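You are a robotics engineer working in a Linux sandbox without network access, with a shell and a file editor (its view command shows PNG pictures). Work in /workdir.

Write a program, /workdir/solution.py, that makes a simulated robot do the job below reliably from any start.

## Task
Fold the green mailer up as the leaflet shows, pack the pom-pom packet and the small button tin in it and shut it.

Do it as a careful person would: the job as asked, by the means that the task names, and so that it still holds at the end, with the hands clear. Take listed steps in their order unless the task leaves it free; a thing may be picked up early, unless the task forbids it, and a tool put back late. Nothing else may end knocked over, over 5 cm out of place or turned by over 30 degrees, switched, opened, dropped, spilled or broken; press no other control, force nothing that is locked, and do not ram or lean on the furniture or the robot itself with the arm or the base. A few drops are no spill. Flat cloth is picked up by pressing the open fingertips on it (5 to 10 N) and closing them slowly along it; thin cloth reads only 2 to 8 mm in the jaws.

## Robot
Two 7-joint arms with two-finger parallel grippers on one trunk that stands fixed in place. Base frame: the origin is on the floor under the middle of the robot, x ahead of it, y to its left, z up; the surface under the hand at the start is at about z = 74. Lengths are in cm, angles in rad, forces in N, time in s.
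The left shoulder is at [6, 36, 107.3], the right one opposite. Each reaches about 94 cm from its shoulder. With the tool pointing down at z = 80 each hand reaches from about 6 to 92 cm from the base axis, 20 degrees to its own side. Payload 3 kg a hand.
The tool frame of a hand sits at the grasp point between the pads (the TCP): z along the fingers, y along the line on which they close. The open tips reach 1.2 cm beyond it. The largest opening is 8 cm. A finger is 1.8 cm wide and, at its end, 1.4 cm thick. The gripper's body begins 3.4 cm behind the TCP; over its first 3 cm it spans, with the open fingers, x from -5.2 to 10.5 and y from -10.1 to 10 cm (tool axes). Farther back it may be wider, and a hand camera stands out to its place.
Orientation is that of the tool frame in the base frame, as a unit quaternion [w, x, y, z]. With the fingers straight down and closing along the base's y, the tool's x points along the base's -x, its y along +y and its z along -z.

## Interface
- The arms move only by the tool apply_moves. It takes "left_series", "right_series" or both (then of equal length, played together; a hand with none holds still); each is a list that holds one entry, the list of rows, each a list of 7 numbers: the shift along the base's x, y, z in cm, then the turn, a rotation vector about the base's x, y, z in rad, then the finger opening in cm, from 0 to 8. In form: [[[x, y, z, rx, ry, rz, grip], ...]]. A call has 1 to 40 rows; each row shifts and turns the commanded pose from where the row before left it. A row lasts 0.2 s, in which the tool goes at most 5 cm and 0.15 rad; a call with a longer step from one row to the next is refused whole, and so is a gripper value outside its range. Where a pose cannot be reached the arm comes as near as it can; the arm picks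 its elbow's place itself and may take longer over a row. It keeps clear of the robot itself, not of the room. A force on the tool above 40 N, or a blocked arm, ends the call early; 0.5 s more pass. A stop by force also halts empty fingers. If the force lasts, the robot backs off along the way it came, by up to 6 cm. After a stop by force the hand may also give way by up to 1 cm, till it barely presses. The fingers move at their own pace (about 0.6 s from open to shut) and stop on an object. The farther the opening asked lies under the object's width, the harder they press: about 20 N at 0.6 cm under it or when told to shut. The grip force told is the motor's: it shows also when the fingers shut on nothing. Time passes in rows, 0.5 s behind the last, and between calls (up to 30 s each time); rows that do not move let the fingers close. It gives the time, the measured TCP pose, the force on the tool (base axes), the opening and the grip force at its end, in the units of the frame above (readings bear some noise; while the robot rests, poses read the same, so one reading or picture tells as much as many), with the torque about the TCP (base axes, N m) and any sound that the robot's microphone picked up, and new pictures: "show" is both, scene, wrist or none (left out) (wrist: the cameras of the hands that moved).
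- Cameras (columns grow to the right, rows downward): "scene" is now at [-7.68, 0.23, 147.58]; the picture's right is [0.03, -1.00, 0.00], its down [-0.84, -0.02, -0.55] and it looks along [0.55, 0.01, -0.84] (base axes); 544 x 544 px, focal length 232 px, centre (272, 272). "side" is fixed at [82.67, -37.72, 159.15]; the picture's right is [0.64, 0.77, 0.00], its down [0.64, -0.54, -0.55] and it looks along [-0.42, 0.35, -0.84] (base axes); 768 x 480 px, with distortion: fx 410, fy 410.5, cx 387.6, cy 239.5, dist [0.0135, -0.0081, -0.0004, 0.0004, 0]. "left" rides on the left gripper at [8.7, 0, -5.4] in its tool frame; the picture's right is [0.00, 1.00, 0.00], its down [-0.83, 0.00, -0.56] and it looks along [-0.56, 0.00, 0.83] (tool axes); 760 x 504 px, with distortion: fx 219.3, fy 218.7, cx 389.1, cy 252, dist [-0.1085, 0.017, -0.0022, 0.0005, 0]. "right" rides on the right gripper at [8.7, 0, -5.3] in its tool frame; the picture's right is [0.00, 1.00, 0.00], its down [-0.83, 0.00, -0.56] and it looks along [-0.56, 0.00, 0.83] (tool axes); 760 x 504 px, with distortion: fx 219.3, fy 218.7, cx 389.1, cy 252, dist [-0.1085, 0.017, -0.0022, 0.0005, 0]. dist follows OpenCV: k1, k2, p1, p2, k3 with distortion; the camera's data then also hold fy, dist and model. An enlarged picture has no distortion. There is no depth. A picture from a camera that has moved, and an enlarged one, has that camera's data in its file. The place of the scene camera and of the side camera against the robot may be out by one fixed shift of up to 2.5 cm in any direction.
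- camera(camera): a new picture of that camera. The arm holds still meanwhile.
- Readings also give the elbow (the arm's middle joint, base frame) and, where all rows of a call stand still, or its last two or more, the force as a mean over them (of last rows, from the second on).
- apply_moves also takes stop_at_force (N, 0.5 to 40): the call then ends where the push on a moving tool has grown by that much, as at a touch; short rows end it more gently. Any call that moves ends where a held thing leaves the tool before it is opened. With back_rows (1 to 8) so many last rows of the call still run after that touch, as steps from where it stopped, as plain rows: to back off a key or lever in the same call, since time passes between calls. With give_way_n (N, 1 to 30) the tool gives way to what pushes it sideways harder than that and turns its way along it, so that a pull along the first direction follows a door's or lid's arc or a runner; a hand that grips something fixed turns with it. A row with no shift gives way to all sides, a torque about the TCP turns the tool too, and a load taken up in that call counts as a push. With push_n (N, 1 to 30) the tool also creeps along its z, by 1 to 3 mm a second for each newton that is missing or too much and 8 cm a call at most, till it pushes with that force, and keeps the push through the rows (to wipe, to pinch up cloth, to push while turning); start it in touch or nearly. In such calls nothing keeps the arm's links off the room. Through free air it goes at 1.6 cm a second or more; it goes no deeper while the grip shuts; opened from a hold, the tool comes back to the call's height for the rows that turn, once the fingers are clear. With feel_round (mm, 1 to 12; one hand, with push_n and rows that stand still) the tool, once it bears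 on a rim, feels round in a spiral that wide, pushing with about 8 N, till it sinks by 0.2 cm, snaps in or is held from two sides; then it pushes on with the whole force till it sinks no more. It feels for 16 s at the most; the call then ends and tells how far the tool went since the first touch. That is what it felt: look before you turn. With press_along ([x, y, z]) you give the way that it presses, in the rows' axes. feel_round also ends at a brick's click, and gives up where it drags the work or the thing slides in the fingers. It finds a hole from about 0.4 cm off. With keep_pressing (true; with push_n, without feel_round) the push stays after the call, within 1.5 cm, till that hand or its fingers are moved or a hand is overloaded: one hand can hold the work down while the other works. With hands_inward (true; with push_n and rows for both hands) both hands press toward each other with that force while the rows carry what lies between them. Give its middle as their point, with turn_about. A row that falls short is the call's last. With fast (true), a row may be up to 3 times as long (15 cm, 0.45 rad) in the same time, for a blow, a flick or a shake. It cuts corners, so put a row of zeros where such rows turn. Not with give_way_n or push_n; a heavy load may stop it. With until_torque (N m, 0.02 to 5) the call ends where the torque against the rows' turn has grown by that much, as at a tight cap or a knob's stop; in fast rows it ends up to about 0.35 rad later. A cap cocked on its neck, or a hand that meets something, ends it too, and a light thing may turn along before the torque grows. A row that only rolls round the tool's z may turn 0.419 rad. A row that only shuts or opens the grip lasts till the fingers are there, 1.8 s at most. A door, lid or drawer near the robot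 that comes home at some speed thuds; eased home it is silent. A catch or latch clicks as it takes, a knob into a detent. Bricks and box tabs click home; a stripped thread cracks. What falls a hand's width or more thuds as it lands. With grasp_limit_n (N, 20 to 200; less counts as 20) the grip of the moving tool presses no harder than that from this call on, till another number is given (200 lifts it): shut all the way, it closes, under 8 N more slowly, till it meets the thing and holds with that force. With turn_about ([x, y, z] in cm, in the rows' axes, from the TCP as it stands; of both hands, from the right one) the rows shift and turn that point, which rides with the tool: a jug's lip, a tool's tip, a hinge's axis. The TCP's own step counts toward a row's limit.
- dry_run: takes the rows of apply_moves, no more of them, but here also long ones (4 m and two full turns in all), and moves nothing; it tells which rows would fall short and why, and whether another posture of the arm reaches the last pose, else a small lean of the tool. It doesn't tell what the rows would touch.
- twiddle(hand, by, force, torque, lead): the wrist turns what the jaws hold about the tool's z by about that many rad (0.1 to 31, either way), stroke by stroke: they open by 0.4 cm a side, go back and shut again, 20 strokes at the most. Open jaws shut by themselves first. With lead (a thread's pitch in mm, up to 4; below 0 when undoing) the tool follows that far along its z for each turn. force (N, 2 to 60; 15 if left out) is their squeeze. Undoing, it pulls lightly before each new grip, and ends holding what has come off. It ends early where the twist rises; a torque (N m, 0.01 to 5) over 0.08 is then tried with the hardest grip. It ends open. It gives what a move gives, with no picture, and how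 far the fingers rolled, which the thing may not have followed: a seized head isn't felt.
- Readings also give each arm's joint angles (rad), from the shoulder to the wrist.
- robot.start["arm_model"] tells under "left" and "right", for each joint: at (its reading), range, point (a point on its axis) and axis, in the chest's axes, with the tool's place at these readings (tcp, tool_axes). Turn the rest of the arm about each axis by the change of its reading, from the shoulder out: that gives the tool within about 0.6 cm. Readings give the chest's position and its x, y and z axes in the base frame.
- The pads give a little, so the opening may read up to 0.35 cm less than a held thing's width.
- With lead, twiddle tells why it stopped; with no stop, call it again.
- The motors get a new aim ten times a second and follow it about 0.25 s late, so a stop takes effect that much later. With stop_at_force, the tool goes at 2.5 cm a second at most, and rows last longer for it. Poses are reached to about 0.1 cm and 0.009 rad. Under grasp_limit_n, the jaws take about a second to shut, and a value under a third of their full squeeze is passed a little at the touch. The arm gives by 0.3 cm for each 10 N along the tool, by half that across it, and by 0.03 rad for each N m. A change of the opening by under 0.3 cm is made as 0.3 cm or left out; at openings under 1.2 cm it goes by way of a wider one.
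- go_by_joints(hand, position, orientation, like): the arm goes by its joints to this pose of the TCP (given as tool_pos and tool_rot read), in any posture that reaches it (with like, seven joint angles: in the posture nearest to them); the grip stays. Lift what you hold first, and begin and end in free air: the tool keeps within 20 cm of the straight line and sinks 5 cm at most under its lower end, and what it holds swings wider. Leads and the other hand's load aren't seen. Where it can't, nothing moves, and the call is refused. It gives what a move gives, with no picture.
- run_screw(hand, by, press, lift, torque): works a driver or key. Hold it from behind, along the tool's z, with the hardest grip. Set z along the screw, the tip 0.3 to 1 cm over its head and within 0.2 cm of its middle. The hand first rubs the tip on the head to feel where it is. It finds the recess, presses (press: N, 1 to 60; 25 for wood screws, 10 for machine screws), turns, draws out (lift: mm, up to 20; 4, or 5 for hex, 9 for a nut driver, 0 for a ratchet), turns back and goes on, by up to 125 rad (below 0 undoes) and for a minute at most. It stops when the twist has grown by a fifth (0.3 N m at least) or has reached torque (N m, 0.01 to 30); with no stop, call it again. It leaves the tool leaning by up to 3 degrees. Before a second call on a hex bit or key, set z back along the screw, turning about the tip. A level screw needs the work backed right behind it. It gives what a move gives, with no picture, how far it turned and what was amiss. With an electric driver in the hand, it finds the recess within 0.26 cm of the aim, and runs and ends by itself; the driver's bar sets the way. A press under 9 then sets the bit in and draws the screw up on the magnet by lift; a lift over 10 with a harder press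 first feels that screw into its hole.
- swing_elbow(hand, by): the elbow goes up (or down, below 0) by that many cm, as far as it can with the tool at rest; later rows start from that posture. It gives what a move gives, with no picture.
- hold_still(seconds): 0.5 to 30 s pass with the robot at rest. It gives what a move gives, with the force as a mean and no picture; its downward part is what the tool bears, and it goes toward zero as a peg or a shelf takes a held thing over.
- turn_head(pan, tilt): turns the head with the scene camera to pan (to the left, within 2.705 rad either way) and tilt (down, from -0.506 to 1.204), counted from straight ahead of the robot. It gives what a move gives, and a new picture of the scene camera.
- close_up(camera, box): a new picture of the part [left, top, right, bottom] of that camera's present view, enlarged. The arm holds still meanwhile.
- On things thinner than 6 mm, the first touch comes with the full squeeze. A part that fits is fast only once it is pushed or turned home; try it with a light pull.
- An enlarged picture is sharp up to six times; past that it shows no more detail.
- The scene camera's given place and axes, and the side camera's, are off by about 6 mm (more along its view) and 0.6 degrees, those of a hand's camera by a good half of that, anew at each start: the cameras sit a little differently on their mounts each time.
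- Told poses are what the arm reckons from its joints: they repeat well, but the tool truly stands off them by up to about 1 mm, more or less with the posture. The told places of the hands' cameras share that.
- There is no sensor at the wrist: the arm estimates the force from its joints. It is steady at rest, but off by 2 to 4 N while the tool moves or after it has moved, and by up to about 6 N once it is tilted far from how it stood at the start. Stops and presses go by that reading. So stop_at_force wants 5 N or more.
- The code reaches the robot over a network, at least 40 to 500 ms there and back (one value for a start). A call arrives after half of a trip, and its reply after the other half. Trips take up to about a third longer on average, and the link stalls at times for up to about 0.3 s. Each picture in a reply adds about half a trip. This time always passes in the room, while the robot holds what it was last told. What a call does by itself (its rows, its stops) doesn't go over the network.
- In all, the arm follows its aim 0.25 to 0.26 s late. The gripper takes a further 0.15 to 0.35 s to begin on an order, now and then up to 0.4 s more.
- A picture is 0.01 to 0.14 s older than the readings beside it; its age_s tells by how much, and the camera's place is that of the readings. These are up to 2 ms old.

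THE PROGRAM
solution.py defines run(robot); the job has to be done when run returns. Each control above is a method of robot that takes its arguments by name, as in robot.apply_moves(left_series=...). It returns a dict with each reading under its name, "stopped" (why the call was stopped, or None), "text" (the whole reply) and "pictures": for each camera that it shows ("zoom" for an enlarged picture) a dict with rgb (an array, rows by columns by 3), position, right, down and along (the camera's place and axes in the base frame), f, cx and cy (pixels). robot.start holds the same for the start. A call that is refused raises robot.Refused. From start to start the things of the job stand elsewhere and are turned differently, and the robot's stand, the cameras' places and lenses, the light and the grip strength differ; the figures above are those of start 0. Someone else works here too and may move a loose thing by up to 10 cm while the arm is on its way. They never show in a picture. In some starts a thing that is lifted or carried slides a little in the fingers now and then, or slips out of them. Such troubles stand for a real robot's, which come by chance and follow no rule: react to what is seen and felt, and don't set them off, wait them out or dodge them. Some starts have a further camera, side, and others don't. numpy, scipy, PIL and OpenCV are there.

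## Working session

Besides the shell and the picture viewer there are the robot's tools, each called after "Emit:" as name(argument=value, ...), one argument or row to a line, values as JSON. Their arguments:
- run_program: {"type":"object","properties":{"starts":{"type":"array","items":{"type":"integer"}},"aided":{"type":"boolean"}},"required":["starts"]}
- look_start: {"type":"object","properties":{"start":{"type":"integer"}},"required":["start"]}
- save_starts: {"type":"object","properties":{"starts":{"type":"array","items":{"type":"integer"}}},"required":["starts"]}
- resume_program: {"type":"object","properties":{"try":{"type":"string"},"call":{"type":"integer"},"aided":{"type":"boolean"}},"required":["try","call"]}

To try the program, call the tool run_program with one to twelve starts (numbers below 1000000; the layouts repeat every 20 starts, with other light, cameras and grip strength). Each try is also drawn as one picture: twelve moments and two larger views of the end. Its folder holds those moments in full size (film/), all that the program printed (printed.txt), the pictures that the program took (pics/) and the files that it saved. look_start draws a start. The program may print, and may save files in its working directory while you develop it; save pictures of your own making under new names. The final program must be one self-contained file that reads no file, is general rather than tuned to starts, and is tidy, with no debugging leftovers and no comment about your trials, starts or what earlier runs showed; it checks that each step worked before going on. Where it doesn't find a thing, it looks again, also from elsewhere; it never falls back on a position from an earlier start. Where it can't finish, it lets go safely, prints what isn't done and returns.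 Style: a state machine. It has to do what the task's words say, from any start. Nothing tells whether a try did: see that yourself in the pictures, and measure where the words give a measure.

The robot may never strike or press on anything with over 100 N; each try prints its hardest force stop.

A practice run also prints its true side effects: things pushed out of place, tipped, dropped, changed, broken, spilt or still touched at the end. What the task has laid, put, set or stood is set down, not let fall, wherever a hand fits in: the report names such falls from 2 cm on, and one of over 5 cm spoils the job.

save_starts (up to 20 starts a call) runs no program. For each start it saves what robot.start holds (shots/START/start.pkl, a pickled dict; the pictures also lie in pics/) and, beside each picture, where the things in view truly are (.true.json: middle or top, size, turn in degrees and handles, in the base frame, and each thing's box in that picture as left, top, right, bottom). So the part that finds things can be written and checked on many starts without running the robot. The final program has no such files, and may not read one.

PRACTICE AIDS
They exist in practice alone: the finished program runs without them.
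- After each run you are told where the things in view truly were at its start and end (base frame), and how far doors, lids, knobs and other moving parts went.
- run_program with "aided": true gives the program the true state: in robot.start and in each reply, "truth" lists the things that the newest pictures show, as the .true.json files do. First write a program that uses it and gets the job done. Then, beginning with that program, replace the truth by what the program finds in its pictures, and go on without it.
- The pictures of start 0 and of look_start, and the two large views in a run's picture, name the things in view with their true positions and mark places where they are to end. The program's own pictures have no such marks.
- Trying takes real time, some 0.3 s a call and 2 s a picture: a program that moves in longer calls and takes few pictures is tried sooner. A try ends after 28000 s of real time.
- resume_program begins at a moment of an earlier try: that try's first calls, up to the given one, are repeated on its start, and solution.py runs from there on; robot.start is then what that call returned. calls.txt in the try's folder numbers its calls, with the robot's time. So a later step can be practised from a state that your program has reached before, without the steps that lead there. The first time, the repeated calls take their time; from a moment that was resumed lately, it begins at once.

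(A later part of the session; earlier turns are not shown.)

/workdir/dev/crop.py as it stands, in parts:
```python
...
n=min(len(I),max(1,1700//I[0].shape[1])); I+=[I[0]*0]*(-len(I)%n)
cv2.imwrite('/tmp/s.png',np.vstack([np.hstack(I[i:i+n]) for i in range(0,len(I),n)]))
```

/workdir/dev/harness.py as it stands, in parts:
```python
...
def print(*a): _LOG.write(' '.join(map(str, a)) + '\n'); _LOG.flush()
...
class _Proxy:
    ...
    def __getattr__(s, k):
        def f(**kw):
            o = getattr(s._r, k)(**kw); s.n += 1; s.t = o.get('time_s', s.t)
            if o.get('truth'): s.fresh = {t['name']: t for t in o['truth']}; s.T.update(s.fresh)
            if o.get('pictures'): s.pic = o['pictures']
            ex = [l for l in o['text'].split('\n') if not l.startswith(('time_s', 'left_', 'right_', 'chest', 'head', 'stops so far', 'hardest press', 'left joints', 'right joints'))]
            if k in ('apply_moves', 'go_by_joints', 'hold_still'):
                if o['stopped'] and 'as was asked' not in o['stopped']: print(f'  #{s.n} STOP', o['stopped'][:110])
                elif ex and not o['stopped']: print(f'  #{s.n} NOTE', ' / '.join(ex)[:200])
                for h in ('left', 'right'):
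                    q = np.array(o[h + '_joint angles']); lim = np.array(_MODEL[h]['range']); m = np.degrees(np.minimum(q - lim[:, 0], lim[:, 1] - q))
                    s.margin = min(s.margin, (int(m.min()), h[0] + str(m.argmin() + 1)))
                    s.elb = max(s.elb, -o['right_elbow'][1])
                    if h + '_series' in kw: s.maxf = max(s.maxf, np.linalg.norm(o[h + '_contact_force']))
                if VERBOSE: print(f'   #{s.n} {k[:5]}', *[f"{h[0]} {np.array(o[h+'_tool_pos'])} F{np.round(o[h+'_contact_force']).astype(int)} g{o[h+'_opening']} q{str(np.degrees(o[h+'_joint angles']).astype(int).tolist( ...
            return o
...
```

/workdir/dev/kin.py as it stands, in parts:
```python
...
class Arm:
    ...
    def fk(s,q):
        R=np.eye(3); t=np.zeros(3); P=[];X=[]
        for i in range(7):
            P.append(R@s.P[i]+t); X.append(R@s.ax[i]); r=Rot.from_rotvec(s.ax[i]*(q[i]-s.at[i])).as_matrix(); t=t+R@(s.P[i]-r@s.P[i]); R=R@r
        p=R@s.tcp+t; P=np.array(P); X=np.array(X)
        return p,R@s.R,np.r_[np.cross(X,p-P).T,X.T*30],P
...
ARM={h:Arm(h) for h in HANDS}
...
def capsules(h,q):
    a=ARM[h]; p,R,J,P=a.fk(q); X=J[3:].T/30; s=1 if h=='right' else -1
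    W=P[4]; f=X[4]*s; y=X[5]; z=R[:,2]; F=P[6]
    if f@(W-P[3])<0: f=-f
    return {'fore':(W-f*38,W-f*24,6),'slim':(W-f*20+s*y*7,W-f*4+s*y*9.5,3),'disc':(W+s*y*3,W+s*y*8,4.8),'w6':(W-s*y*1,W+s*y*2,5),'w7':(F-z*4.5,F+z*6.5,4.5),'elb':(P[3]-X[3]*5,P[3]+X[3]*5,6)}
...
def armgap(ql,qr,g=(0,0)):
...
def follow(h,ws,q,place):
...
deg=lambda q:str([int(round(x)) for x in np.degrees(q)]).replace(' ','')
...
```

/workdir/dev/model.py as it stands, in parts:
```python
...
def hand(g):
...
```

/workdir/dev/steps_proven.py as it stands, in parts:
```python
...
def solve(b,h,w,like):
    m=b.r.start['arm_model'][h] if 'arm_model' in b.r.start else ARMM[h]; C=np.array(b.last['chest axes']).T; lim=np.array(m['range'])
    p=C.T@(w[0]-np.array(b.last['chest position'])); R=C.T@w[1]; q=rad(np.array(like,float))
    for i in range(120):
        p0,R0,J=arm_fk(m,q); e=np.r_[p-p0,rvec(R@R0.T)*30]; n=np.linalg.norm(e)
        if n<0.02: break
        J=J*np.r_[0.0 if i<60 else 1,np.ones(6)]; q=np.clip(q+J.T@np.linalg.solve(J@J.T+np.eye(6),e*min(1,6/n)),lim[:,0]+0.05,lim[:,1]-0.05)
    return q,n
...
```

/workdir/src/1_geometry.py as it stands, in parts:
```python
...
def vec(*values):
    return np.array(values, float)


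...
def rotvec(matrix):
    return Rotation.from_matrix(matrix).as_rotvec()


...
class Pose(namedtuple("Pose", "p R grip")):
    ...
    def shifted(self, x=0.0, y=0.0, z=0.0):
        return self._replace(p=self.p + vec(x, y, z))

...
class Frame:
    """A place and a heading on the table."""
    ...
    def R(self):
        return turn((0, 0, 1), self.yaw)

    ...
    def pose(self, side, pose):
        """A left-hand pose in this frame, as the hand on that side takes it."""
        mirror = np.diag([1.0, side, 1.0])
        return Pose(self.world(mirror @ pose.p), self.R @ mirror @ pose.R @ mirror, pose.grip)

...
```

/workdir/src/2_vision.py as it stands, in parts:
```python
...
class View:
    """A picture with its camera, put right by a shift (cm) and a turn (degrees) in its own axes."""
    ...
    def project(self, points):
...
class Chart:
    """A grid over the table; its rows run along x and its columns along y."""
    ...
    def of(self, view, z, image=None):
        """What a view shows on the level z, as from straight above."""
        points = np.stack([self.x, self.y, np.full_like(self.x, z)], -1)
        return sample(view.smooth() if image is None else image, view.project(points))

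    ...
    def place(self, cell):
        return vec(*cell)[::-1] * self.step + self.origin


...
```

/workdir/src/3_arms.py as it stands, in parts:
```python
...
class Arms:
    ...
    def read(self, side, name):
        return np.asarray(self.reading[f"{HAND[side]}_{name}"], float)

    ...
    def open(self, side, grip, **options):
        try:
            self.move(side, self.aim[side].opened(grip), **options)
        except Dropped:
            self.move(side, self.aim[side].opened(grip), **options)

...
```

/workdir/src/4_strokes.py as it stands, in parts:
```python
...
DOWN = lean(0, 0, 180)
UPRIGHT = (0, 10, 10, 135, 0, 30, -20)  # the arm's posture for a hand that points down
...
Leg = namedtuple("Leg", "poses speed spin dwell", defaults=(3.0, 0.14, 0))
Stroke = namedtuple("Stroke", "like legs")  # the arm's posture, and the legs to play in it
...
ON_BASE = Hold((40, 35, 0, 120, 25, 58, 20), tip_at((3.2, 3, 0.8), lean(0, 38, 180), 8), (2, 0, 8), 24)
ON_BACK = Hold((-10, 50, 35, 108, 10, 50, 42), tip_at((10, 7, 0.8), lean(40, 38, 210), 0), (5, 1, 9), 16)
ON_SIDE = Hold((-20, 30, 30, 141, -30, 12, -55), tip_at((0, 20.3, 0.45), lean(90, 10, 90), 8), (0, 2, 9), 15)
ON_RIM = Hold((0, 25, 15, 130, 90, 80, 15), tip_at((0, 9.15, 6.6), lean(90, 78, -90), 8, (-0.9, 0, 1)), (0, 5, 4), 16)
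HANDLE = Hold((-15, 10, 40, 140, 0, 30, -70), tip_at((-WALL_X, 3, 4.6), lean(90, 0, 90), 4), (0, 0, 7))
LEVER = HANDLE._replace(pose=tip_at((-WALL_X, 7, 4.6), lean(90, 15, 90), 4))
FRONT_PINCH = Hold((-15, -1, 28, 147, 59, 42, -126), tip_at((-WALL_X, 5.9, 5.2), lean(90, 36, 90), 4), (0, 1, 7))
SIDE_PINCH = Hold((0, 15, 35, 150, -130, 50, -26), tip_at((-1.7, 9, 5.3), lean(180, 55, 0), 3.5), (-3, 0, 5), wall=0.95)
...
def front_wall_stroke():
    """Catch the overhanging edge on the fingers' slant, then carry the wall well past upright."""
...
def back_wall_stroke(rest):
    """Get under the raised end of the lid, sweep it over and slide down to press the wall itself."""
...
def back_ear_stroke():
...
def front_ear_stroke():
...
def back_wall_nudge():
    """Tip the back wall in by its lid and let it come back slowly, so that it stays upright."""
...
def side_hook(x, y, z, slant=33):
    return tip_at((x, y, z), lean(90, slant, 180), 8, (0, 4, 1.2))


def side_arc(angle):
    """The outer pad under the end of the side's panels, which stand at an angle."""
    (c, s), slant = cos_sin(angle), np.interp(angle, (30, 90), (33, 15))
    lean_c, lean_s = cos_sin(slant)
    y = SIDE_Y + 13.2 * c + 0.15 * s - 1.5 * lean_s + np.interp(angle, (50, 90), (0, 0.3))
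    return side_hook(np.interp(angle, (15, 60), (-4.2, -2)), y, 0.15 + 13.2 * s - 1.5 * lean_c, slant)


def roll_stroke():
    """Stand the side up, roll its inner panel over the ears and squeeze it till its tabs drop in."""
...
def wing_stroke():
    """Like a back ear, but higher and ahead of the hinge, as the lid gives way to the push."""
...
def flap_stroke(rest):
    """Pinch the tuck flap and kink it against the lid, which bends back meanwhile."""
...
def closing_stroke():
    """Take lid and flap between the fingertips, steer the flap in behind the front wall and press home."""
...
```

```bash
cd /workdir; grep -B10 -A4 -i click runs/040*/log.txt | cut -c1-230; echo; tail -32 runs/041*/log.txt | cut -c1-230
```

```text
[90] t=612 |r F=0,-1,-0 || [51.6, 0.2, 74.2] -90 0 Rw=1 lid=10 front=90 back~=85 Ro=85 Rt=6 Ri=5
[held] t=616 |l F=-1,0,8 g=0.27/31N |r F=-0,-0,-1 || [51.6, 0.2, 74.2] -90 0 Rw=1 lid=10 front=90 back~=85 Ro=85 Rt=6 Ri=5
<raised> [51.63  0.25] -0.4 || [51.6, 0.2, 74.1] -90 0 Rw=1 back=85 front=90 Rt=1 Ri=1
[90] t=629 |r ERR=[-0.24  0.04 -0.06] 0d F=0,0,1 || [51.6, 0.3, 74.2] -90 0 Rw=1 front=90 back~=85 Rbe=92 Ro=87 Rt=5 Ri=5
[roll90] t=633 |r F=-2,0,2 || [51.7, 0.3, 74.1] -90 0 Rw=1 lid=10 front=90 back~=85 Rbe=92 Ro=90 Rt=77 Ri=10
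[fork4] t=641 |r ERR=[-0.23  0.08 -0.05] 0d F=-1,1,2 || [51.7, 0.3, 74.1] -90 0 Rw=1 back=86 front=90 Rbe=90 Ro=90 Rt=99 Ri=49
[fork5] t=643 |r F=0,2,2 || [51.6, 0.3, 74.1] -90 0 Rw=1 back=86 front=90 Rbe=90 Ro=90 Rt=99 Ri=59
[g1.8] t=645 |r ERR=[-0.24  0.09  0.19] 1d F=-0,2,8 g=2.03/12N || [51.6, 0.3, 74.1] -90 0 Rw=1 back=86 front=90 Rbe=90 Ro=89 Rt=91 Ri=72
[g1.4] t=646 |r ERR=[-0.22  0.13  0.19] 1d F=-1,3,8 g=1.79/18N || [51.6, 0.3, 74.1] -90 0 Rw=1 back=86 front=90 Rbe=90 Ro=90 Rt=82 Ri=85
[g0.9] t=648 |r ERR=[-0.22 -0.08  0.08] 0d F=-1,-4,7 || [51.6, 0.3, 74.1] -90 0 Rw=1 back=86 front=90 Rbe=90 Ro=90 Rt=80 Ri=101
  NOTE g0 heard: click, click
[g0] t=650 |r F=0,-0,4 g=0.94/31N || [51.6, 0.3, 74.1] -90 0 Rw=1 back=87 front=90 Rbe=90 Ro=90 Rt=80 Ri=101
[wait] t=652 |l F=0,1,8 g=0.27/31N |r F=-1,-1,5 g=0.94/31N || [51.6, 0.3, 74.1] -90 0 Rw=1 back=87 front=90 Rbe=90 Ro=90 Rt=80 Ri=101
[70N] t=653 |r F=1,-0,4 g=0.94/31N || [51.6, 0.3, 74.1] -90 0 Rw=1 back=88 front=90 Rbe=90 Ro=90 Rt=80 Ri=101
[up] t=655 |r ERR=[-0.26 -0.02 -0.19] 0d F=0,1,-1 g=0.94/31N || [51.6, 0.3, 74.2] -90 0 Rw=1 back=88 front=90 Rbe=90 Ro=90 Rt=80 Ri=101

<start> [51.63  0.25] -0.4 || [51.6, 0.2, 74.2] -90 0 lid=10 back=88 front=90 Lbe=90 Lo=0 Lt=-0 Rt=81 Li=0
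[far] t=674 |r F=-1,1,0 rq=[-8,-12,30,153,10,37,12] || [51.6, 0.2, 74.1] -90 0 lid=10 back~=88 Lbe=90 Lo=0 Lt=-0 Rt=81 Li=0
[home] t=679 |r ERR=[-0.68  3.04 -3.93] 26d F=0,-2,-1 rq=[-79,52,84,148,-27,41,-84] || [51.6, 0.2, 74.1] -90 0 back~=88 Lbe=90 Lo=0 Lt=-0 Rt=81 Li=0 Ri=98
  STOP None stopped in row 12 (right hand): the force on the tool passed its limit at 45 N (the readings are from after the stop); the commanded pose is now the measured one
[pinch] t=685 |r F=-1,0,0 g=0.27/30N rq=[-33,46,51,144,-27,-2,-56] || [51.6, -0.6, 74.2] -90 0 lid=8 back=88 front=90 Lbe=90 Rt=81 Ri=98
[lifted] t=695 |l F=-0,-0,0 |r F=-1,-0,-2 g=0.27/31N || [51.6, -0.6, 76.3] -90 0 back=88 front=90 Lo=0 Lt=-0 Rt=81 Li=0 Ri=98
[held] t=711 |l F=0,3,-0 |r ERR=[ 0.11 -0.05  0.22] 0d F=2,-1,3 g=0.27/31N || [51.8, -0.7, 74.1] -91 0 lid=7 front=90 back~=88 Lt=7 Rt=81 Li=6 Ri=98
<raised> [51.73 -0.6 ] -0.1 || [51.7, -0.6, 74.1] -90 0 lid=7 back=89 front=90 Lt=1 Rt=81 Li=1 Ri=98
[roll90] t=727 |l F=-1,2,2 || [51.7, -0.7, 74.1] -91 0 front=90 back~=88 Lbe=90 Lo=90 Lt=76 Rt=81 Li=10 Ri=98
[g1.8] t=739 |l F=-0,-2,4 g=2.07/14N || [51.7, -0.7, 74.1] -91 0 front=90 back~=88 Lbe=90 Lo=89 Lt=94 Rt=81 Li=68 Ri=98
[g1.4] t=741 |l ERR=[ 0.04 -0.2   0.18] 1d F=-1,-3,6 g=1.79/18N || [51.7, -0.6, 74.1] -90 0 front=90 back~=88 Lbe=90 Lo=89 Lt=85 Rt=81 Li=81 Ri=98
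[g0] t=742 |l F=-2,1,8 g=0.9/31N || [51.7, -0.6, 74.1] -90 0 front=90 back~=88 Lbe=90 Lo=90 Lt=70 Rt=81 Li=110 Ri=98
[wait] t=744 |l F=-1,2,8 g=0.9/31N |r F=1,-1,6 g=0.27/31N || [51.7, -0.6, 74.1] -90 0 front=90 back~=88 Lbe=90 Lo=90 Lt=71 Rt=81 Li=109 Ri=98
<side done> [51.67 -0.62] -0.4 || [51.7, -0.6, 74.2] -90 0 lid=7 back=88 front=90 Rt=81 Li=100 Ri=98
<end> [51.67 -0.97] -0.3 || [51.7, -1.0, 74.1] -90 0 back~=88 Lbe=90 Lo=90 Lt=79 Rt=81 Li=100 Ri=98
```

```bash
cd /workdir; cat > dev/k2.py <<'E'
import kin, model as mo, glob, numpy as np
exec(''.join(open(f).read() for f in sorted(glob.glob('/workdir/src/[1-5]*.py'))))
F0=Frame(0,0,0,0); H={1:'left',-1:'right'}
def W(p,side=1): q=F0.pose(side,p); return (q.p,q.R,q.grip or 0)
def ik_like(side,R,like,place):
    a=kin.ARM[H[side]]; p=vec(47,28*side,98); q=np.radians(vec(*like))
    for step in range(120):
        p0,R0,J,_=a.fk(q); e=np.r_[p-p0,rotvec(R@R0.T)*30]
        if np.linalg.norm(e)<0.02: break
        J=J.copy(); J[:,0]*=step>=60
        q=np.clip(q+J.T@np.linalg.solve(J@J.T+np.eye(6),e*min(1,6/np.linalg.norm(e))),a.lim[:,0]+.05,a.lim[:,1]-.05)
    return q
def path(side,like,poses,place,back=True):
    ws=[W(p,side) for p in poses]; r=(vec(47-place[0],28*side-place[1],24),ws[0][1],0); q=ik_like(side,ws[0][1],like,place)
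    e=(r[0],ws[-1][1],0)
    return kin.follow(H[side],[r]+ws+([e] if back else []),q,place)
def elbow(side,Q): return int(max(abs(kin.ARM[H[side]].fk(q)[3][3][1]) for q in Q))
def hold_q(side,h,place): return path(side,h.like,[h.pose.shifted(*h.way).shifted(z=3),h.pose],place,False)[0][-1]
def study(tag,side,like,poses,hold,place):
    Q,m=path(side,like,poses,place); g=''
    if hold:
        qo=hold_q(-side,hold,place); g=min(kin.armgap(*((q,qo) if side==1 else (qo,q)))[0] for q in Q[::-3])
    print(tag,place,kin.deg(Q[0]),kin.deg(Q[len(Q)//2]),kin.deg(Q[-1]),m,'q6min',int(np.degrees(abs(Q[:,5]).min())),'elb',elbow(side,Q),g)
def allp(s): return [p for l in s.legs for p in l.poses]
E
cat > /tmp/a.py <<'E'
from k2 import *
for x in (47,51.5):
  for like in [(0,10,10,135,0,30,-20),(20,10,-10,135,0,30,-20),(-15,10,30,135,0,30,-20),(-30,10,50,135,0,30,-20),(0,25,30,135,-60,30,60),(20,25,10,135,-60,30,60)]:
    s=roll_stroke(); P=allp(s); study('roll',-1,like,P+[P[-1].shifted(-1,0,9)],FRONT_PINCH,(x,0))
for x in (47,51.5):
  for n,s,h in (('be',back_ear_stroke(),ON_SIDE),('fe',front_ear_stroke(),ON_SIDE),('nudge',back_wall_nudge(),FRONT_PINCH),('wing',wing_stroke(),SIDE_PINCH),('flap',flap_stroke(0),SIDE_PINCH),('close',closing_stroke(),ON_RIM),('hook',Stroke((0, 25, 20, 135, 75, 40, -55), [Leg([side_hook(-4.2, 24.5, 6),*map(side_arc,range(15,91,15)),side_arc(45)])]),FRONT_PINCH)):
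    study(n,-1,s.like,allp(s),h,(x,0))
  for n in 'ON_SIDE ON_RIM HANDLE FRONT_PINCH SIDE_PINCH'.split(): h=globals()[n]; study(n,-1,h.like,[h.pose.shifted(*h.way),h.pose,h.pose.shifted(*h.way)],None,(x,0))
for x in (31,40,51):
    s=front_wall_stroke(); study('front',-1,s.like,allp(s),ON_BASE,(x,0))
for x in (38,49):
    s=back_wall_stroke(27); study('back',-1,s.like,allp(s),ON_SIDE,(x,0))
    study('lever',-1,LEVER.like,[LEVER.pose.shifted(z=10),*map(lever_pose,(0,20,40,65,40,0)),LEVER.pose.shifted(z=10)],ON_BACK,(x,0))
E
dev/py /tmp/a.py | cat
```

```text
roll (47, 0) [0,-21,13,162,1,20,12] [-34,25,64,144,-82,31,100] [-98,45,110,148,-53,59,49] (8, 4, 0.0) q6min 1 elb 57 (1.4, ('w7', 'body2'))
roll (47, 0) [20,-21,-11,162,-19,21,26] [15,11,15,146,-63,14,91] [-18,-19,30,152,13,41,2] (8, 7, 0.0) q6min 2 elb 38 (1.4, ('w7', 'body2'))
roll (47, 0) [-15,-23,31,162,19,21,-1] [-86,-18,128,152,6,3,39] [-130,21,139,152,-21,43,27] (0, 3, 0.0) q6min 0 elb 43 (1.4, ('w7', 'body2'))
roll (47, 0) [-30,-28,49,160,38,25,-14] [-81,-20,127,151,25,4,25] [-118,26,127,151,-30,45,34] (7, 3, 0.0) q6min 0 elb 47 (1.4, ('w7', 'body2'))
roll (47, 0) [0,-21,13,162,1,20,12] [-34,25,64,144,-82,31,100] [-98,45,110,148,-53,59,49] (8, 4, 0.0) q6min 1 elb 57 (1.4, ('w7', 'body2'))
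roll (47, 0) [20,-21,-11,162,-19,21,26] [15,11,15,146,-63,14,91] [-18,-19,30,152,13,41,2] (8, 7, 0.0) q6min 2 elb 38 (1.4, ('w7', 'body2'))
roll (51.5, 0) [0,-21,13,162,1,20,12] [-1,17,30,140,-65,18,88] [-34,-23,47,152,24,43,-6] (11, 4, 0.0) q6min 5 elb 37 (1.4, ('w7', 'body2'))
roll (51.5, 0) [20,-21,-11,162,-19,21,26] [31,14,-2,142,-50,11,78] [-5,-17,17,152,6,40,7] (12, 4, 0.0) q6min 0 elb 38 (1.4, ('w7', 'body2'))
roll (51.5, 0) [-15,-23,31,162,19,21,-1] [-26,26,55,138,-77,29,94] [-101,40,112,149,-48,56,46] (12, 4, 0.0) q6min 6 elb 55 (1.4, ('w7', 'body2'))
roll (51.5, 0) [-30,-28,49,160,38,25,-14] [-93,-22,134,145,25,6,21] [-120,24,130,151,-28,45,32] (0, 3, 0.0) q6min 0 elb 46 (1.4, ('w7', 'body2'))
roll (51.5, 0) [0,-21,13,162,1,20,12] [-1,17,30,140,-65,18,88] [-34,-23,47,152,24,43,-6] (11, 4, 0.0) q6min 5 elb 37 (1.4, ('w7', 'body2'))
roll (51.5, 0) [20,-21,-11,162,-19,21,26] [31,14,-2,142,-50,11,78] [-5,-17,17,152,6,40,7] (12, 4, 0.0) q6min 0 elb 38 (1.4, ('w7', 'body2'))
be (47, 0) [-10,-14,12,149,41,52,-114] [43,25,-2,140,52,2,-29] [152,25,-136,157,28,32,-14] (12, 1, 0.0) q6min 1 elb 34 (5.9, ('disc', 'disc'))
fe (47, 0) [10,-12,-11,149,46,54,-33] [29,21,4,138,92,30,-54] [12,-12,-13,149,46,53,-33] (14, 4, 0.0) q6min 27 elb 37 (13.4, ('disc', 'body2'))
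nudge (47, 0) [0,-15,11,150,4,45,8] [11,13,23,120,-7,48,39] [0,-15,12,150,4,45,8] (24, 4, 0.0) q6min 45 elb 34 (1.5, ('disc', 'body2'))
wing (47, 0) [-10,-14,12,149,41,52,-114] [71,15,-35,144,-15,10,47] [60,-32,-54,158,-54,34,44] (12, 4, 0.0) q6min 4 elb 50 (4.0, ('body2', 'w7'))
flap (47, 0) [-10,-16,21,150,8,45,-85] [12,12,20,130,-59,23,-6] [5,-17,-6,157,-109,1,18] (17, 4, 0.0) q6min 1 elb 36 (6.8, ('w7', 'body2'))
close (47, 0) [-10,-7,20,139,5,63,-84] [11,15,27,131,-12,36,-43] [-17,-9,27,140,7,61,-85] (33, 4, 0.0) q6min 16 elb 34 (7.2, ('w7', 'black'))
hook (47, 0) [0,-13,1,150,44,52,-30] [20,6,12,147,50,22,-13] [0,-14,2,150,39,50,-25] (19, 4, 0.0) q6min 20 elb 35 (3.7, ('disc', 'body2'))
ON_SIDE (47, 0) [-20,-17,29,150,25,47,-100] [-5,26,22,148,3,5,-79] [-25,-18,34,150,27,47,-102] (21, 4, 0.0) q6min 5 elb 35 
ON_RIM (47, 0) [0,5,-16,143,71,89,30] [13,31,-2,136,99,77,13] [0,5,-16,143,71,89,30] (29, 4, 0.0) q6min 76 elb 38 
HANDLE (47, 0) [-15,-16,26,149,10,46,-87] [7,25,31,138,-33,24,-23] [-19,-17,31,149,12,46,-88] (23, 4, 0.0) q6min 23 elb 31 
FRONT_PINCH (47, 0) [-15,-13,14,149,49,56,-124] [5,22,32,142,94,18,-148] [-16,-13,15,149,49,56,-124] (20, 4, 0.0) q6min 18 elb 34 
SIDE_PINCH (47, 0) [0,-19,10,157,-154,14,-17] [12,23,29,147,-129,54,-21] [-1,-19,12,157,-155,14,-16] (9, 5, 0.0) q6min 13 elb 34 
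be (51.5, 0) [-10,-14,12,149,41,52,-114] [43,28,-7,134,47,6,-26] [153,25,-137,157,27,31,-13] (11, 1, 0.0) q6min 6 elb 35 (6.3, ('disc', 'disc'))
fe (51.5, 0) [10,-12,-11,149,46,54,-33] [28,26,2,130,84,32,-47] [12,-12,-14,149,46,53,-33] (19, 4, 0.0) q6min 29 elb 37 (13.9, ('disc', 'body2'))
nudge (51.5, 0) [0,-15,11,150,4,45,8] [12,19,21,112,-8,51,37] [-1,-15,12,150,4,45,8] (24, 4, 0.0) q6min 45 elb 34 (2.8, ('disc', 'body2'))
wing (51.5, 0) [-10,-14,12,149,41,52,-114] [37,15,-2,141,19,8,-2] [57,-30,-51,158,-51,33,42] (15, 4, 0.0) q6min 8 elb 48 (3.7, ('body2', 'w7'))
flap (51.5, 0) [-10,-16,21,150,8,45,-85] [11,16,22,123,-39,28,-27] [12,-17,-13,158,-108,3,15] (16, 4, 0.0) q6min 2 elb 38 (6.8, ('w7', 'body2'))
close (51.5, 0) [-10,-7,20,139,5,63,-84] [11,20,25,123,-13,39,-45] [-15,-9,25,140,7,61,-85] (33, 4, 0.0) q6min 16 elb 34 (7.2, ('w7', 'black'))
hook (51.5, 0) [0,-13,1,150,44,52,-30] [21,11,8,140,45,25,-12] [1,-14,1,150,39,50,-25] (23, 4, 0.0) q6min 23 elb 35 (3.6, ('disc', 'body2'))
ON_SIDE (51.5, 0) [-20,-17,29,150,25,47,-100] [-7,30,21,140,-3,10,-76] [-24,-18,33,150,27,47,-101] (24, 4, 0.0) q6min 9 elb 36 
ON_RIM (51.5, 0) [0,5,-16,143,71,89,30] [12,35,-2,129,97,77,17] [0,5,-16,143,71,89,30] (30, 4, 0.0) q6min 76 elb 38 
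HANDLE (51.5, 0) [-15,-16,26,149,10,46,-87] [7,28,29,132,-31,27,-28] [-19,-17,30,149,12,46,-88] (24, 4, 0.0) q6min 26 elb 32 
FRONT_PINCH (51.5, 0) [-15,-13,14,149,49,56,-124] [3,25,31,137,83,18,-140] [-15,-13,15,149,49,56,-124] (23, 4, 0.0) q6min 18 elb 34 
SIDE_PINCH (51.5, 0) [0,-19,10,157,-154,14,-17] [11,26,26,141,-132,50,-23] [-1,-19,12,157,-155,14,-16] (9, 5, 0.0) q6min 13 elb 34 
front (31, 0) [20,-21,-16,165,-44,11,-134] [29,13,33,155,-88,28,-35] [25,-21,-21,164,-49,12,-131] (0, 4, 1.9) q6min 9 elb 40 (0.7, ('disc', 'body2'))
front (40, 0) [20,-21,-16,165,-44,11,-134] [12,19,37,148,-93,28,-45] [18,-21,-14,165,-43,10,-136] (4, 4, 0.0) q6min 6 elb 39 (2.0, ('cam', 'w7'))
front (51, 0) [20,-21,-16,165,-44,11,-134] [17,24,21,137,-89,22,-59] [20,-21,-16,165,-45,11,-134] (9, 4, 0.0) q6min 7 elb 39 (2.0, ('cam', 'w7'))
back (38, 0) [20,-19,-9,156,-9,33,18] [33,7,12,130,17,62,35] [16,-8,-6,140,2,61,9] (17, 4, 0.0) q6min 32 elb 38 (1.1, ('disc', 'body2'))
lever (38, 0) [-15,-16,22,150,29,47,-104] [1,10,30,136,27,53,-75] [-14,-16,21,150,29,47,-104] (12, 4, 0.0) q6min 0 elb 32 (6.8, ('disc', 'grip'))
back (49, 0) [20,-19,-9,156,-9,33,18] [31,19,7,111,12,69,31] [16,-8,-6,140,2,61,9] (17, 4, 0.0) q6min 32 elb 38 (5.7, ('disc', 'body2'))
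lever (49, 0) [-15,-16,22,150,29,47,-104] [-5,26,32,115,13,59,-69] [-20,-17,27,150,31,48,-105] (22, 4, 0.0) q6min 5 elb 33 (7.5, ('disc', 'grip'))
```

```bash
cd /workdir; cat > /tmp/a.py <<'E'
from k2 import *
import pickle
I=[]
for i in range(20):
    s=pickle.load(open(f'/workdir/shots/{i}/start.pkl','rb')); v=View(s['pictures']['scene']); c=Chart(0.4,(15,115),(-90,70))
    im=np.ascontiguousarray(np.uint8(c.of(v,74))[::-1,::-1,::-1])
    for y in (-50,-60,-70): u=int((70-y)/0.4); cv2.line(im,(u,0),(u,250),(0,0,255),1)
    cv2.putText(im,str(i),(5,20),0,0.7,(0,0,255),2); I.append(im)
cv2.imwrite('/tmp/s.png',np.vstack([np.hstack(I[i:i+4]) for i in range(0,20,4)]))
E
dev/py /tmp/a.py | cat
```

```text
(no output)
```

View /tmp/s.png

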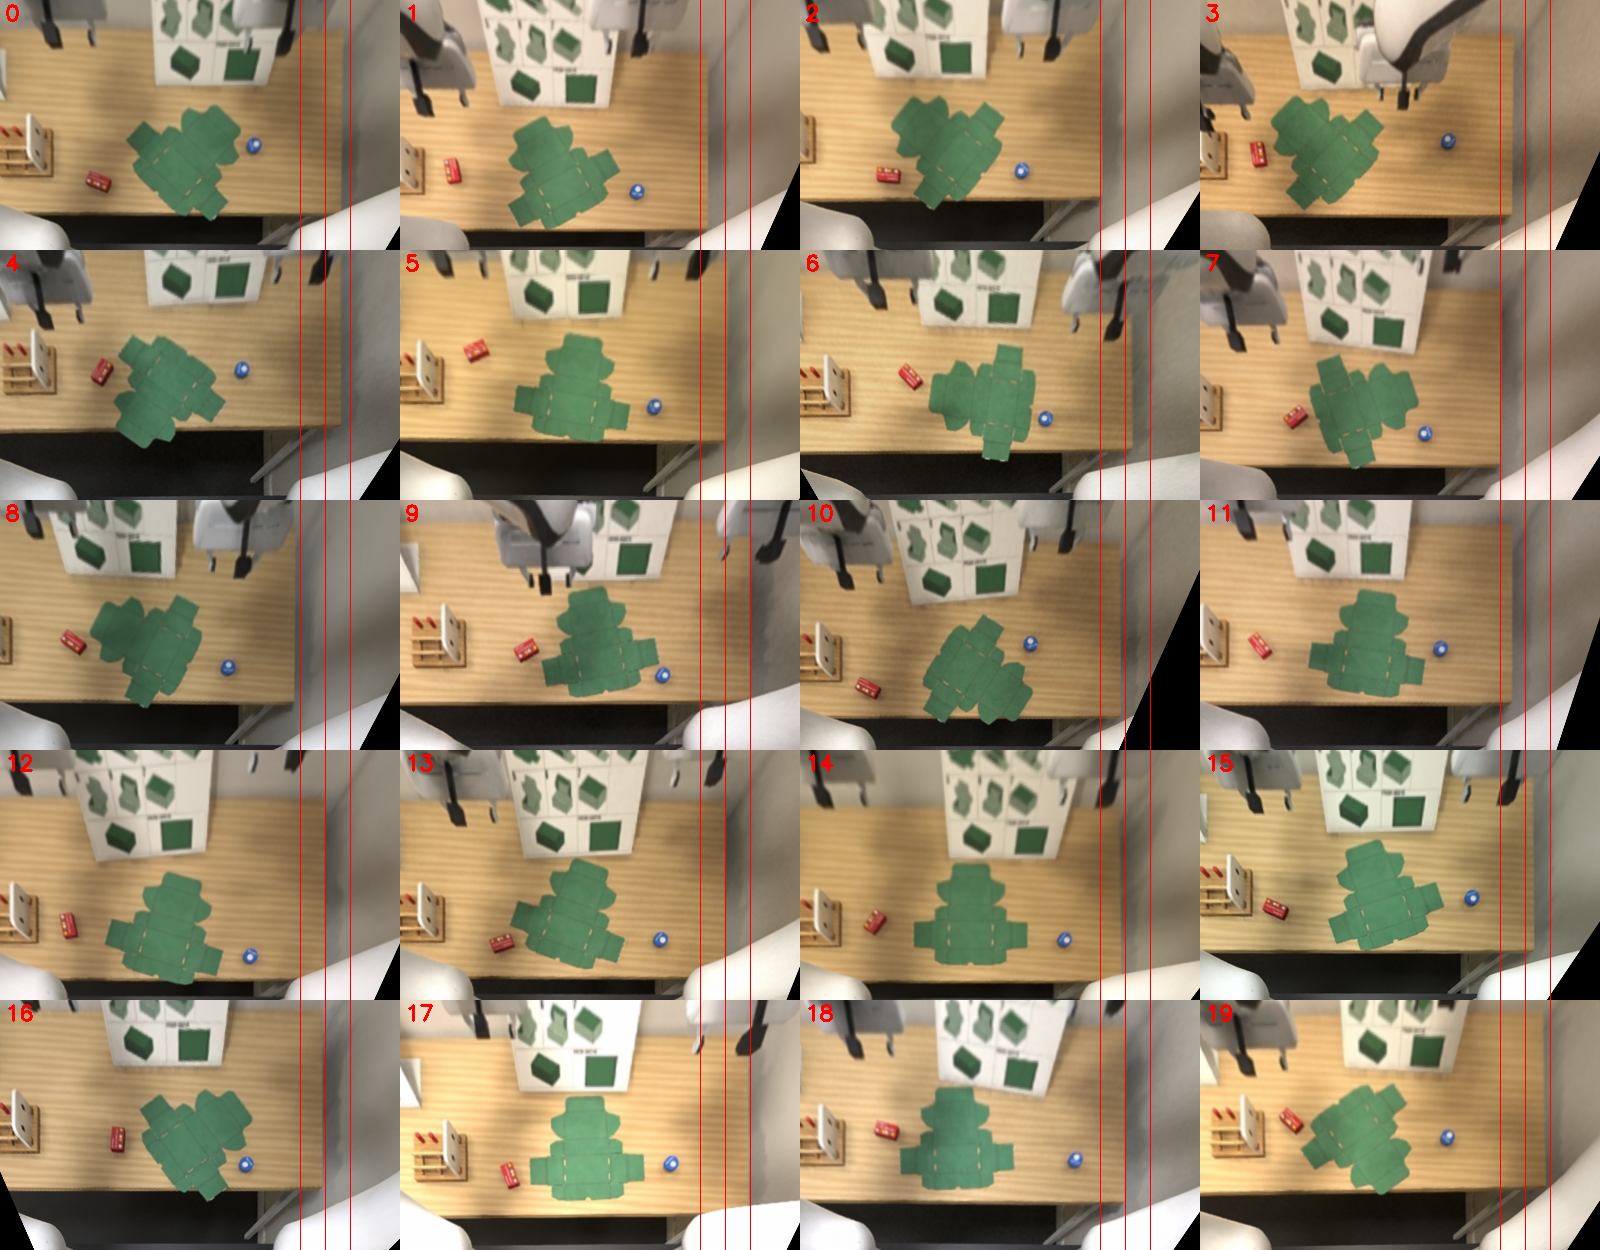

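```bash
cd /workdir; cat >> dev/k2.py <<'E'
def extent(side,q,g=8):
    h=H[side]; C=kin.capsules(h,q); o={k:max(side*c[0][1],side*c[1][1])+c[2] for k,c in C.items()}
    p,R=kin.ARM[h].fk(q)[:2]
    for k,(c,hf,Rb) in mo.hand(g).items():
        if k in('body2','cam','grip'): o[k]=side*(p+R@c)[1]+np.abs((R@Rb)[1])@hf
    k=max(o,key=o.get); return round(float(o[k]),1),k
E
cat > /tmp/a.py <<'E'
from k2 import *
import pickle
print(extent(-1,np.radians([-92,36,107,149,-49,50,53])))
I=[]
for i in (2,7,8,12):
    s=pickle.load(open(f'/workdir/shots/{i}/start.pkl','rb')); print(i,list(s['pictures']),s['right_tool_pos'],s['left_tool_pos'],np.round(np.degrees(s['right_joint angles'])),extent(-1,np.array(s['right_joint angles'])))
    v=View(s['pictures']['scene']); im=np.ascontiguousarray(v.rgb[:,:,::-1])
    for y in (-50,-60):
        for z in (0,74): cv2.polylines(im,[np.int32(v.project([(x,y,z) for x in (10,110)]))],False,(0,0,255) if z else (255,0,0),1)
    I.append(cv2.resize(im[:420,272:],None,fx=1.4,fy=1.4))
cv2.imwrite('/tmp/s.png',np.hstack(I))
E
dev/py /tmp/a.py | cat
```

```text
(62.8, 'elb')
2 ['scene', 'right', 'left', 'side'] [54.93, -15.18, 100.32] [54.28, 32.15, 102.57] [ 18.   2.   5. 127.  -0.  51.  23.] (43.1, 'elb')
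7 ['scene', 'right', 'left', 'side'] [62.26, -14.48, 102.92] [48.15, 31.44, 100.49] [ 16.  12.   6. 110.  -1.  58.  22.] (42.0, 'elb')
8 ['scene', 'right', 'left', 'side'] [52.23, -13.97, 101.26] [58.95, 29.29, 102.06] [ 21.  -2.   4. 130.   0.  52.  25.] (43.4, 'elb')
12 ['scene', 'right', 'left', 'side'] [56.71, -21.57, 105.21] [59.03, 32.2, 99.87] [ 10.  -2.   5. 124.   0.  58.  16.] (44.8, 'elb')
```

View /tmp/s.png

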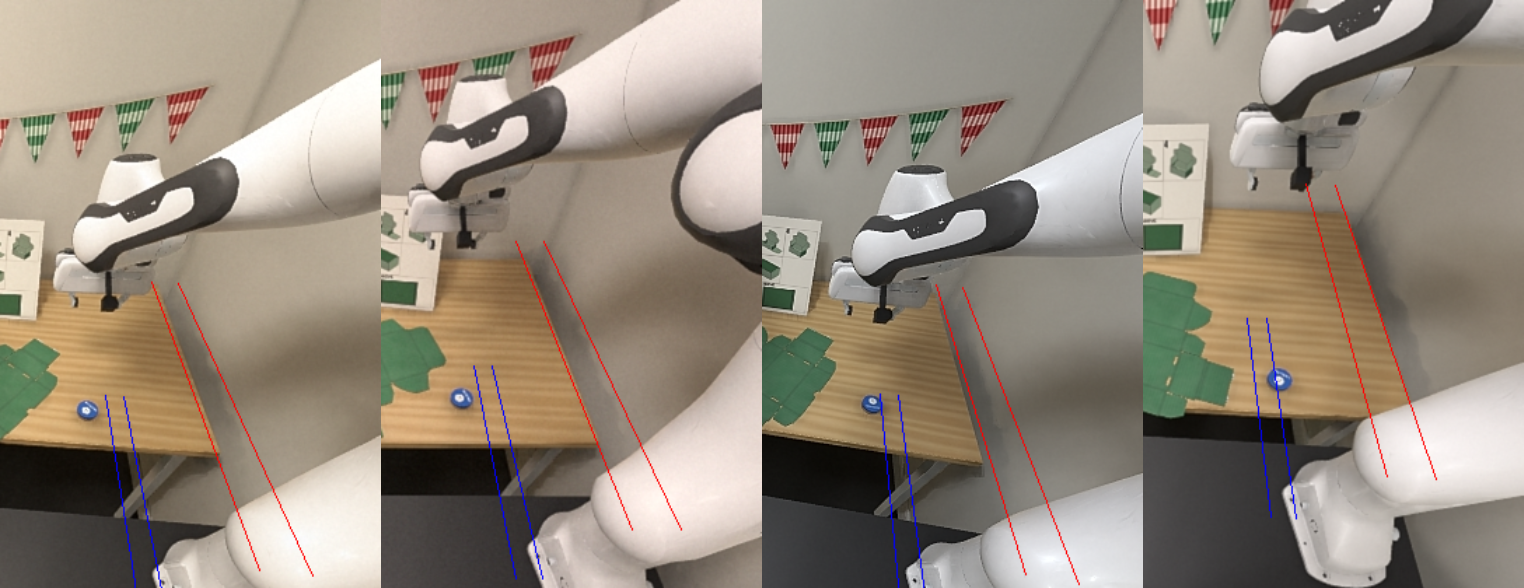

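```bash
cd /workdir; python3 - <<'E'
s=open('dev/k2.py').read()
a=s.index('def ik_like'); b=s.index('def allp')
s=s[:a]+'''def standby(side,R): return vec(48,27*side,112)+14*R[:,2]
def ik_like(side,R,like):
    a=kin.ARM[H[side]]; p=standby(side,R); q=np.radians(vec(*like))
    for step in range(120):
        p0,R0,J,_=a.fk(q); e=np.r_[p-p0,rotvec(R@R0.T)*30]
        if np.linalg.norm(e)<0.02: break
        J=J.copy(); J[:,0]*=step>=60
        q=np.clip(q+J.T@np.linalg.solve(J@J.T+np.eye(6),e*min(1,6/np.linalg.norm(e))),a.lim[:,0]+.05,a.lim[:,1]-.05)
    return q
def path(side,like,poses,place,back=True):
    ws=[W(p,side) for p in poses]; r=(standby(side,ws[0][1])-vec(*place,74),ws[0][1],0); q=ik_like(side,ws[0][1],like)
    return kin.follow(H[side],[r]+ws+([r] if back else []),q,place)
def hold_q(side,h,place): return path(side,h.like,[h.pose.shifted(*h.way).shifted(z=3),h.pose],place,False)[0][-1]
def swing(side,q0,q1):
    Q=np.linspace(q0,q1,9); P=np.array([kin.ARM[H[side]].fk(q)[0] for q in Q]); return max(extent(side,q) for q in Q),int(P[:,2].min()-74),int((P[:,1]*side).min())
def study(tag,side,like,poses,hold,place):
    Q,m=path(side,like,poses,place); g=''
    if hold:
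        qo=hold_q(-side,hold,place); g=min(kin.armgap(*((q,qo) if side==1 else (qo,q)))[0] for q in Q[::-3])
    up=ik_like(side,DOWN,UPRIGHT)
    print(tag,place[0],kin.deg(Q[0]),'end',kin.deg(Q[-1]),m,'q6',int(np.degrees(abs(Q[:,5]).min())),'rate',int(np.degrees(abs(np.diff(Q,axis=0)).max())),max(extent(side,q) for q in Q[::2]),'sw',swing(side,up,Q[0]),swing(side,up,Q[-1])[0][0],g)
'''+s[b:]
open('dev/k2.py','w').write(s)
E
cat > /tmp/a.py <<'E'
from k2 import *
s=roll_stroke(); s=Stroke(UPRIGHT,s.legs+[Leg([s.legs[-1].poses[0].shifted(-1,0,9)])])
for n,s,h in (('roll',s,FRONT_PINCH),('be',back_ear_stroke(),ON_SIDE),('wing',wing_stroke(),SIDE_PINCH),('flap',flap_stroke(0),SIDE_PINCH)):
  for d in (-15,0,15,30):
    for x in (49,54):
      like=vec(*s.like); like[0]+=d; like[2]-=d
      study(n,-1,like,allp(s),h,(x,0))
E
dev/py /tmp/a.py | cat
```

```text
roll 49 [-15,-13,28,152,5,21,9] end [-100,32,109,147,-60,39,54] (12, 4, 0.0) q6 3 rate 35 (62.0, 'elb') sw ((45.1, 'elb'), 23, 26) 62.0 (1.4, ('w7', 'body2'))
roll 54 [-15,-13,28,152,5,21,9] end [-33,-16,47,152,19,22,-1] (20, 4, 0.0) q6 7 rate 17 (48.6, 'elb') sw ((45.1, 'elb'), 23, 26) 45.1 (1.6, ('w7', 'body2'))
roll 49 [0,-12,12,152,-4,21,15] end [-32,-16,47,152,18,22,-1] (13, 4, 0.0) q6 4 rate 19 (48.4, 'elb') sw ((45.3, 'elb'), 23, 27) 45.1 (1.4, ('w7', 'body2'))
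roll 54 [0,-12,12,152,-4,21,15] end [-16,-13,29,152,6,21,8] (20, 4, 0.0) q6 0 rate 12 (45.9, 'elb') sw ((45.3, 'elb'), 23, 27) 45.1 (1.6, ('w7', 'body2'))
roll 49 [15,-12,-4,152,-12,21,21] end [-14,-13,27,152,5,21,9] (14, 4, 0.0) q6 1 rate 14 (47.1, 'elb') sw ((47.1, 'elb'), 23, 27) 45.1 (1.4, ('w7', 'body2'))
roll 54 [15,-12,-4,152,-12,21,21] end [-2,-12,14,152,-3,21,14] (20, 4, 0.0) q6 0 rate 12 (47.1, 'elb') sw ((47.1, 'elb'), 23, 27) 45.1 (1.6, ('w7', 'body2'))
roll 49 [30,-12,-20,152,-20,22,26] end [0,-12,12,152,-4,21,15] (9, 7, 0.0) q6 0 rate 17 (49.0, 'elb') sw ((49.0, 'elb'), 23, 27) 45.2 (1.4, ('w7', 'body2'))
roll 54 [30,-12,-20,152,-20,22,26] end [14,-12,-3,152,-11,21,20] (21, 4, 0.0) q6 0 rate 12 (49.0, 'elb') sw ((49.0, 'elb'), 23, 27) 46.9 (1.6, ('w7', 'body2'))
be 49 [-25,-15,37,146,48,53,-109] end [59,-18,-46,148,22,41,-90] (21, 4, 0.0) q6 1 rate 16 (52.3, 'elb') sw ((45.1, 'elb'), 23, 20) 53.6 (7.0, ('disc', 'disc'))
be 54 [-25,-15,37,146,48,53,-109] end [42,-15,-29,148,30,43,-96] (25, 4, 0.0) q6 6 rate 14 (50.4, 'elb') sw ((45.1, 'elb'), 23, 20) 50.4 (7.6, ('disc', 'disc'))
be 49 [-10,-13,23,146,44,50,-106] end [60,-19,-47,148,21,41,-90] (21, 4, 0.0) q6 3 rate 16 (52.6, 'elb') sw ((45.1, 'elb'), 23, 20) 53.9 (6.8, ('disc', 'disc'))
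be 54 [-10,-13,23,146,44,50,-106] end [46,-15,-32,148,29,43,-95] (25, 4, 0.0) q6 8 rate 14 (51.0, 'elb') sw ((45.1, 'elb'), 23, 20) 51.0 (7.1, ('disc', 'disc'))
be 49 [5,-13,8,147,41,48,-104] end [62,-20,-49,148,20,40,-89] (21, 4, 0.0) q6 4 rate 17 (53.0, 'elb') sw ((45.7, 'elb'), 23, 20) 54.5 (6.5, ('disc', 'disc'))
be 54 [5,-13,8,147,41,48,-104] end [50,-16,-37,148,27,42,-94] (24, 4, 0.0) q6 9 rate 14 (51.7, 'elb') sw ((45.7, 'elb'), 23, 20) 51.7 (6.6, ('disc', 'disc'))
be 49 [20,-13,-7,147,37,46,-101] end [66,-21,-52,149,17,40,-87] (21, 4, 0.0) q6 6 rate 17 (53.9, 'elb') sw ((47.4, 'elb'), 23, 20) 55.5 (6.0, ('disc', 'disc'))
be 54 [20,-13,-7,147,37,46,-101] end [56,-17,-42,148,24,41,-92] (24, 4, 0.0) q6 11 rate 15 (52.9, 'elb') sw ((47.4, 'elb'), 23, 20) 52.9 (6.0, ('disc', 'disc'))
wing 49 [-25,-15,37,146,48,53,-109] end [89,-53,-78,147,-36,46,-48] (14, 4, 0.0) q6 5 rate 23 (68.6, 'elb') sw ((45.1, 'elb'), 23, 20) 69.4 (4.0, ('body2', 'w7'))
wing 54 [-25,-15,37,146,48,53,-109] end [86,-45,-76,148,-24,41,-57] (18, 4, 0.0) q6 9 rate 18 (65.6, 'elb') sw ((45.1, 'elb'), 23, 20) 66.7 (4.0, ('body2', 'w7'))
wing 49 [-10,-13,23,146,44,50,-106] end [91,-57,-79,147,-40,48,-45] (14, 4, 0.0) q6 6 rate 24 (69.8, 'elb') sw ((45.1, 'elb'), 23, 20) 70.5 (4.0, ('body2', 'w7'))
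wing 54 [-10,-13,23,146,44,50,-106] end [88,-50,-78,147,-32,44,-51] (18, 4, 0.0) q6 9 rate 18 (67.6, 'elb') sw ((45.1, 'elb'), 23, 20) 68.6 (4.0, ('body2', 'w7'))
wing 49 [5,-13,8,147,41,48,-104] end [92,-63,-80,146,-46,52,-41] (15, 4, 0.0) q6 6 rate 23 (71.4, 'fore') sw ((45.7, 'elb'), 23, 20) 72.3 (4.0, ('body2', 'w7'))
wing 54 [5,-13,8,147,41,48,-104] end [91,-58,-79,147,-41,48,-45] (20, 4, 0.0) q6 10 rate 18 (69.7, 'elb') sw ((45.7, 'elb'), 23, 20) 70.6 (3.2, ('w6', 'disc'))
wing 49 [20,-13,-7,147,37,46,-101] end [93,-69,-80,145,-52,56,-37] (17, 4, 0.0) q6 7 rate 22 (73.3, 'fore') sw ((47.4, 'elb'), 23, 20) 73.9 (3.1, ('w6', 'disc'))
wing 54 [20,-13,-7,147,37,46,-101] end [92,-65,-80,146,-48,53,-39] (22, 4, 0.0) q6 11 rate 17 (72.1, 'fore') sw ((47.4, 'elb'), 23, 20) 72.9 (1.7, ('w6', 'disc'))
flap 49 [-25,-16,37,147,13,46,-88] end [11,-13,1,148,0,45,-78] (24, 4, 0.0) q6 18 rate 18 (46.6, 'elb') sw ((45.1, 'elb'), 23, 26) 46.6 (6.8, ('w7', 'body2'))
flap 54 [-25,-16,37,147,13,46,-88] end [8,-13,4,148,1,45,-79] (26, 4, 0.0) q6 18 rate 17 (45.9, 'elb') sw ((45.1, 'elb'), 23, 26) 46.2 (6.8, ('w7', 'body2'))
flap 49 [-10,-14,22,147,7,45,-83] end [23,-13,-11,148,-4,45,-75] (24, 4, 0.0) q6 18 rate 20 (48.1, 'elb') sw ((45.1, 'elb'), 23, 26) 48.1 (6.8, ('w7', 'body2'))
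flap 54 [-10,-14,22,147,7,45,-83] end [24,-13,-12,148,-4,45,-75] (26, 4, 0.0) q6 18 rate 20 (47.7, 'elb') sw ((45.1, 'elb'), 23, 26) 48.1 (6.8, ('w7', 'body2'))
flap 49 [5,-13,7,148,2,45,-80] end [39,-14,-27,147,-9,46,-71] (24, 4, 0.0) q6 18 rate 21 (50.1, 'elb') sw ((45.8, 'elb'), 23, 26) 50.1 (6.8, ('w7', 'body2'))
flap 54 [5,-13,7,148,2,45,-80] end [43,-15,-31,147,-11,46,-70] (26, 4, 0.0) q6 12 rate 23 (50.2, 'elb') sw ((45.8, 'elb'), 23, 26) 50.8 (6.8, ('w7', 'body2'))
flap 49 [20,-13,-8,148,-2,45,-76] end [59,-18,-48,147,-19,47,-64] (25, 4, 0.0) q6 14 rate 23 (53.9, 'elb') sw ((47.6, 'elb'), 23, 26) 53.9 (6.8, ('w7', 'body2'))
flap 54 [20,-13,-8,148,-2,45,-76] end [60,-19,-49,147,-19,47,-64] (26, 4, 0.0) q6 0 rate 42 (53.3, 'elb') sw ((47.6, 'elb'), 23, 26) 54.1 (6.8, ('w7', 'body2'))
```

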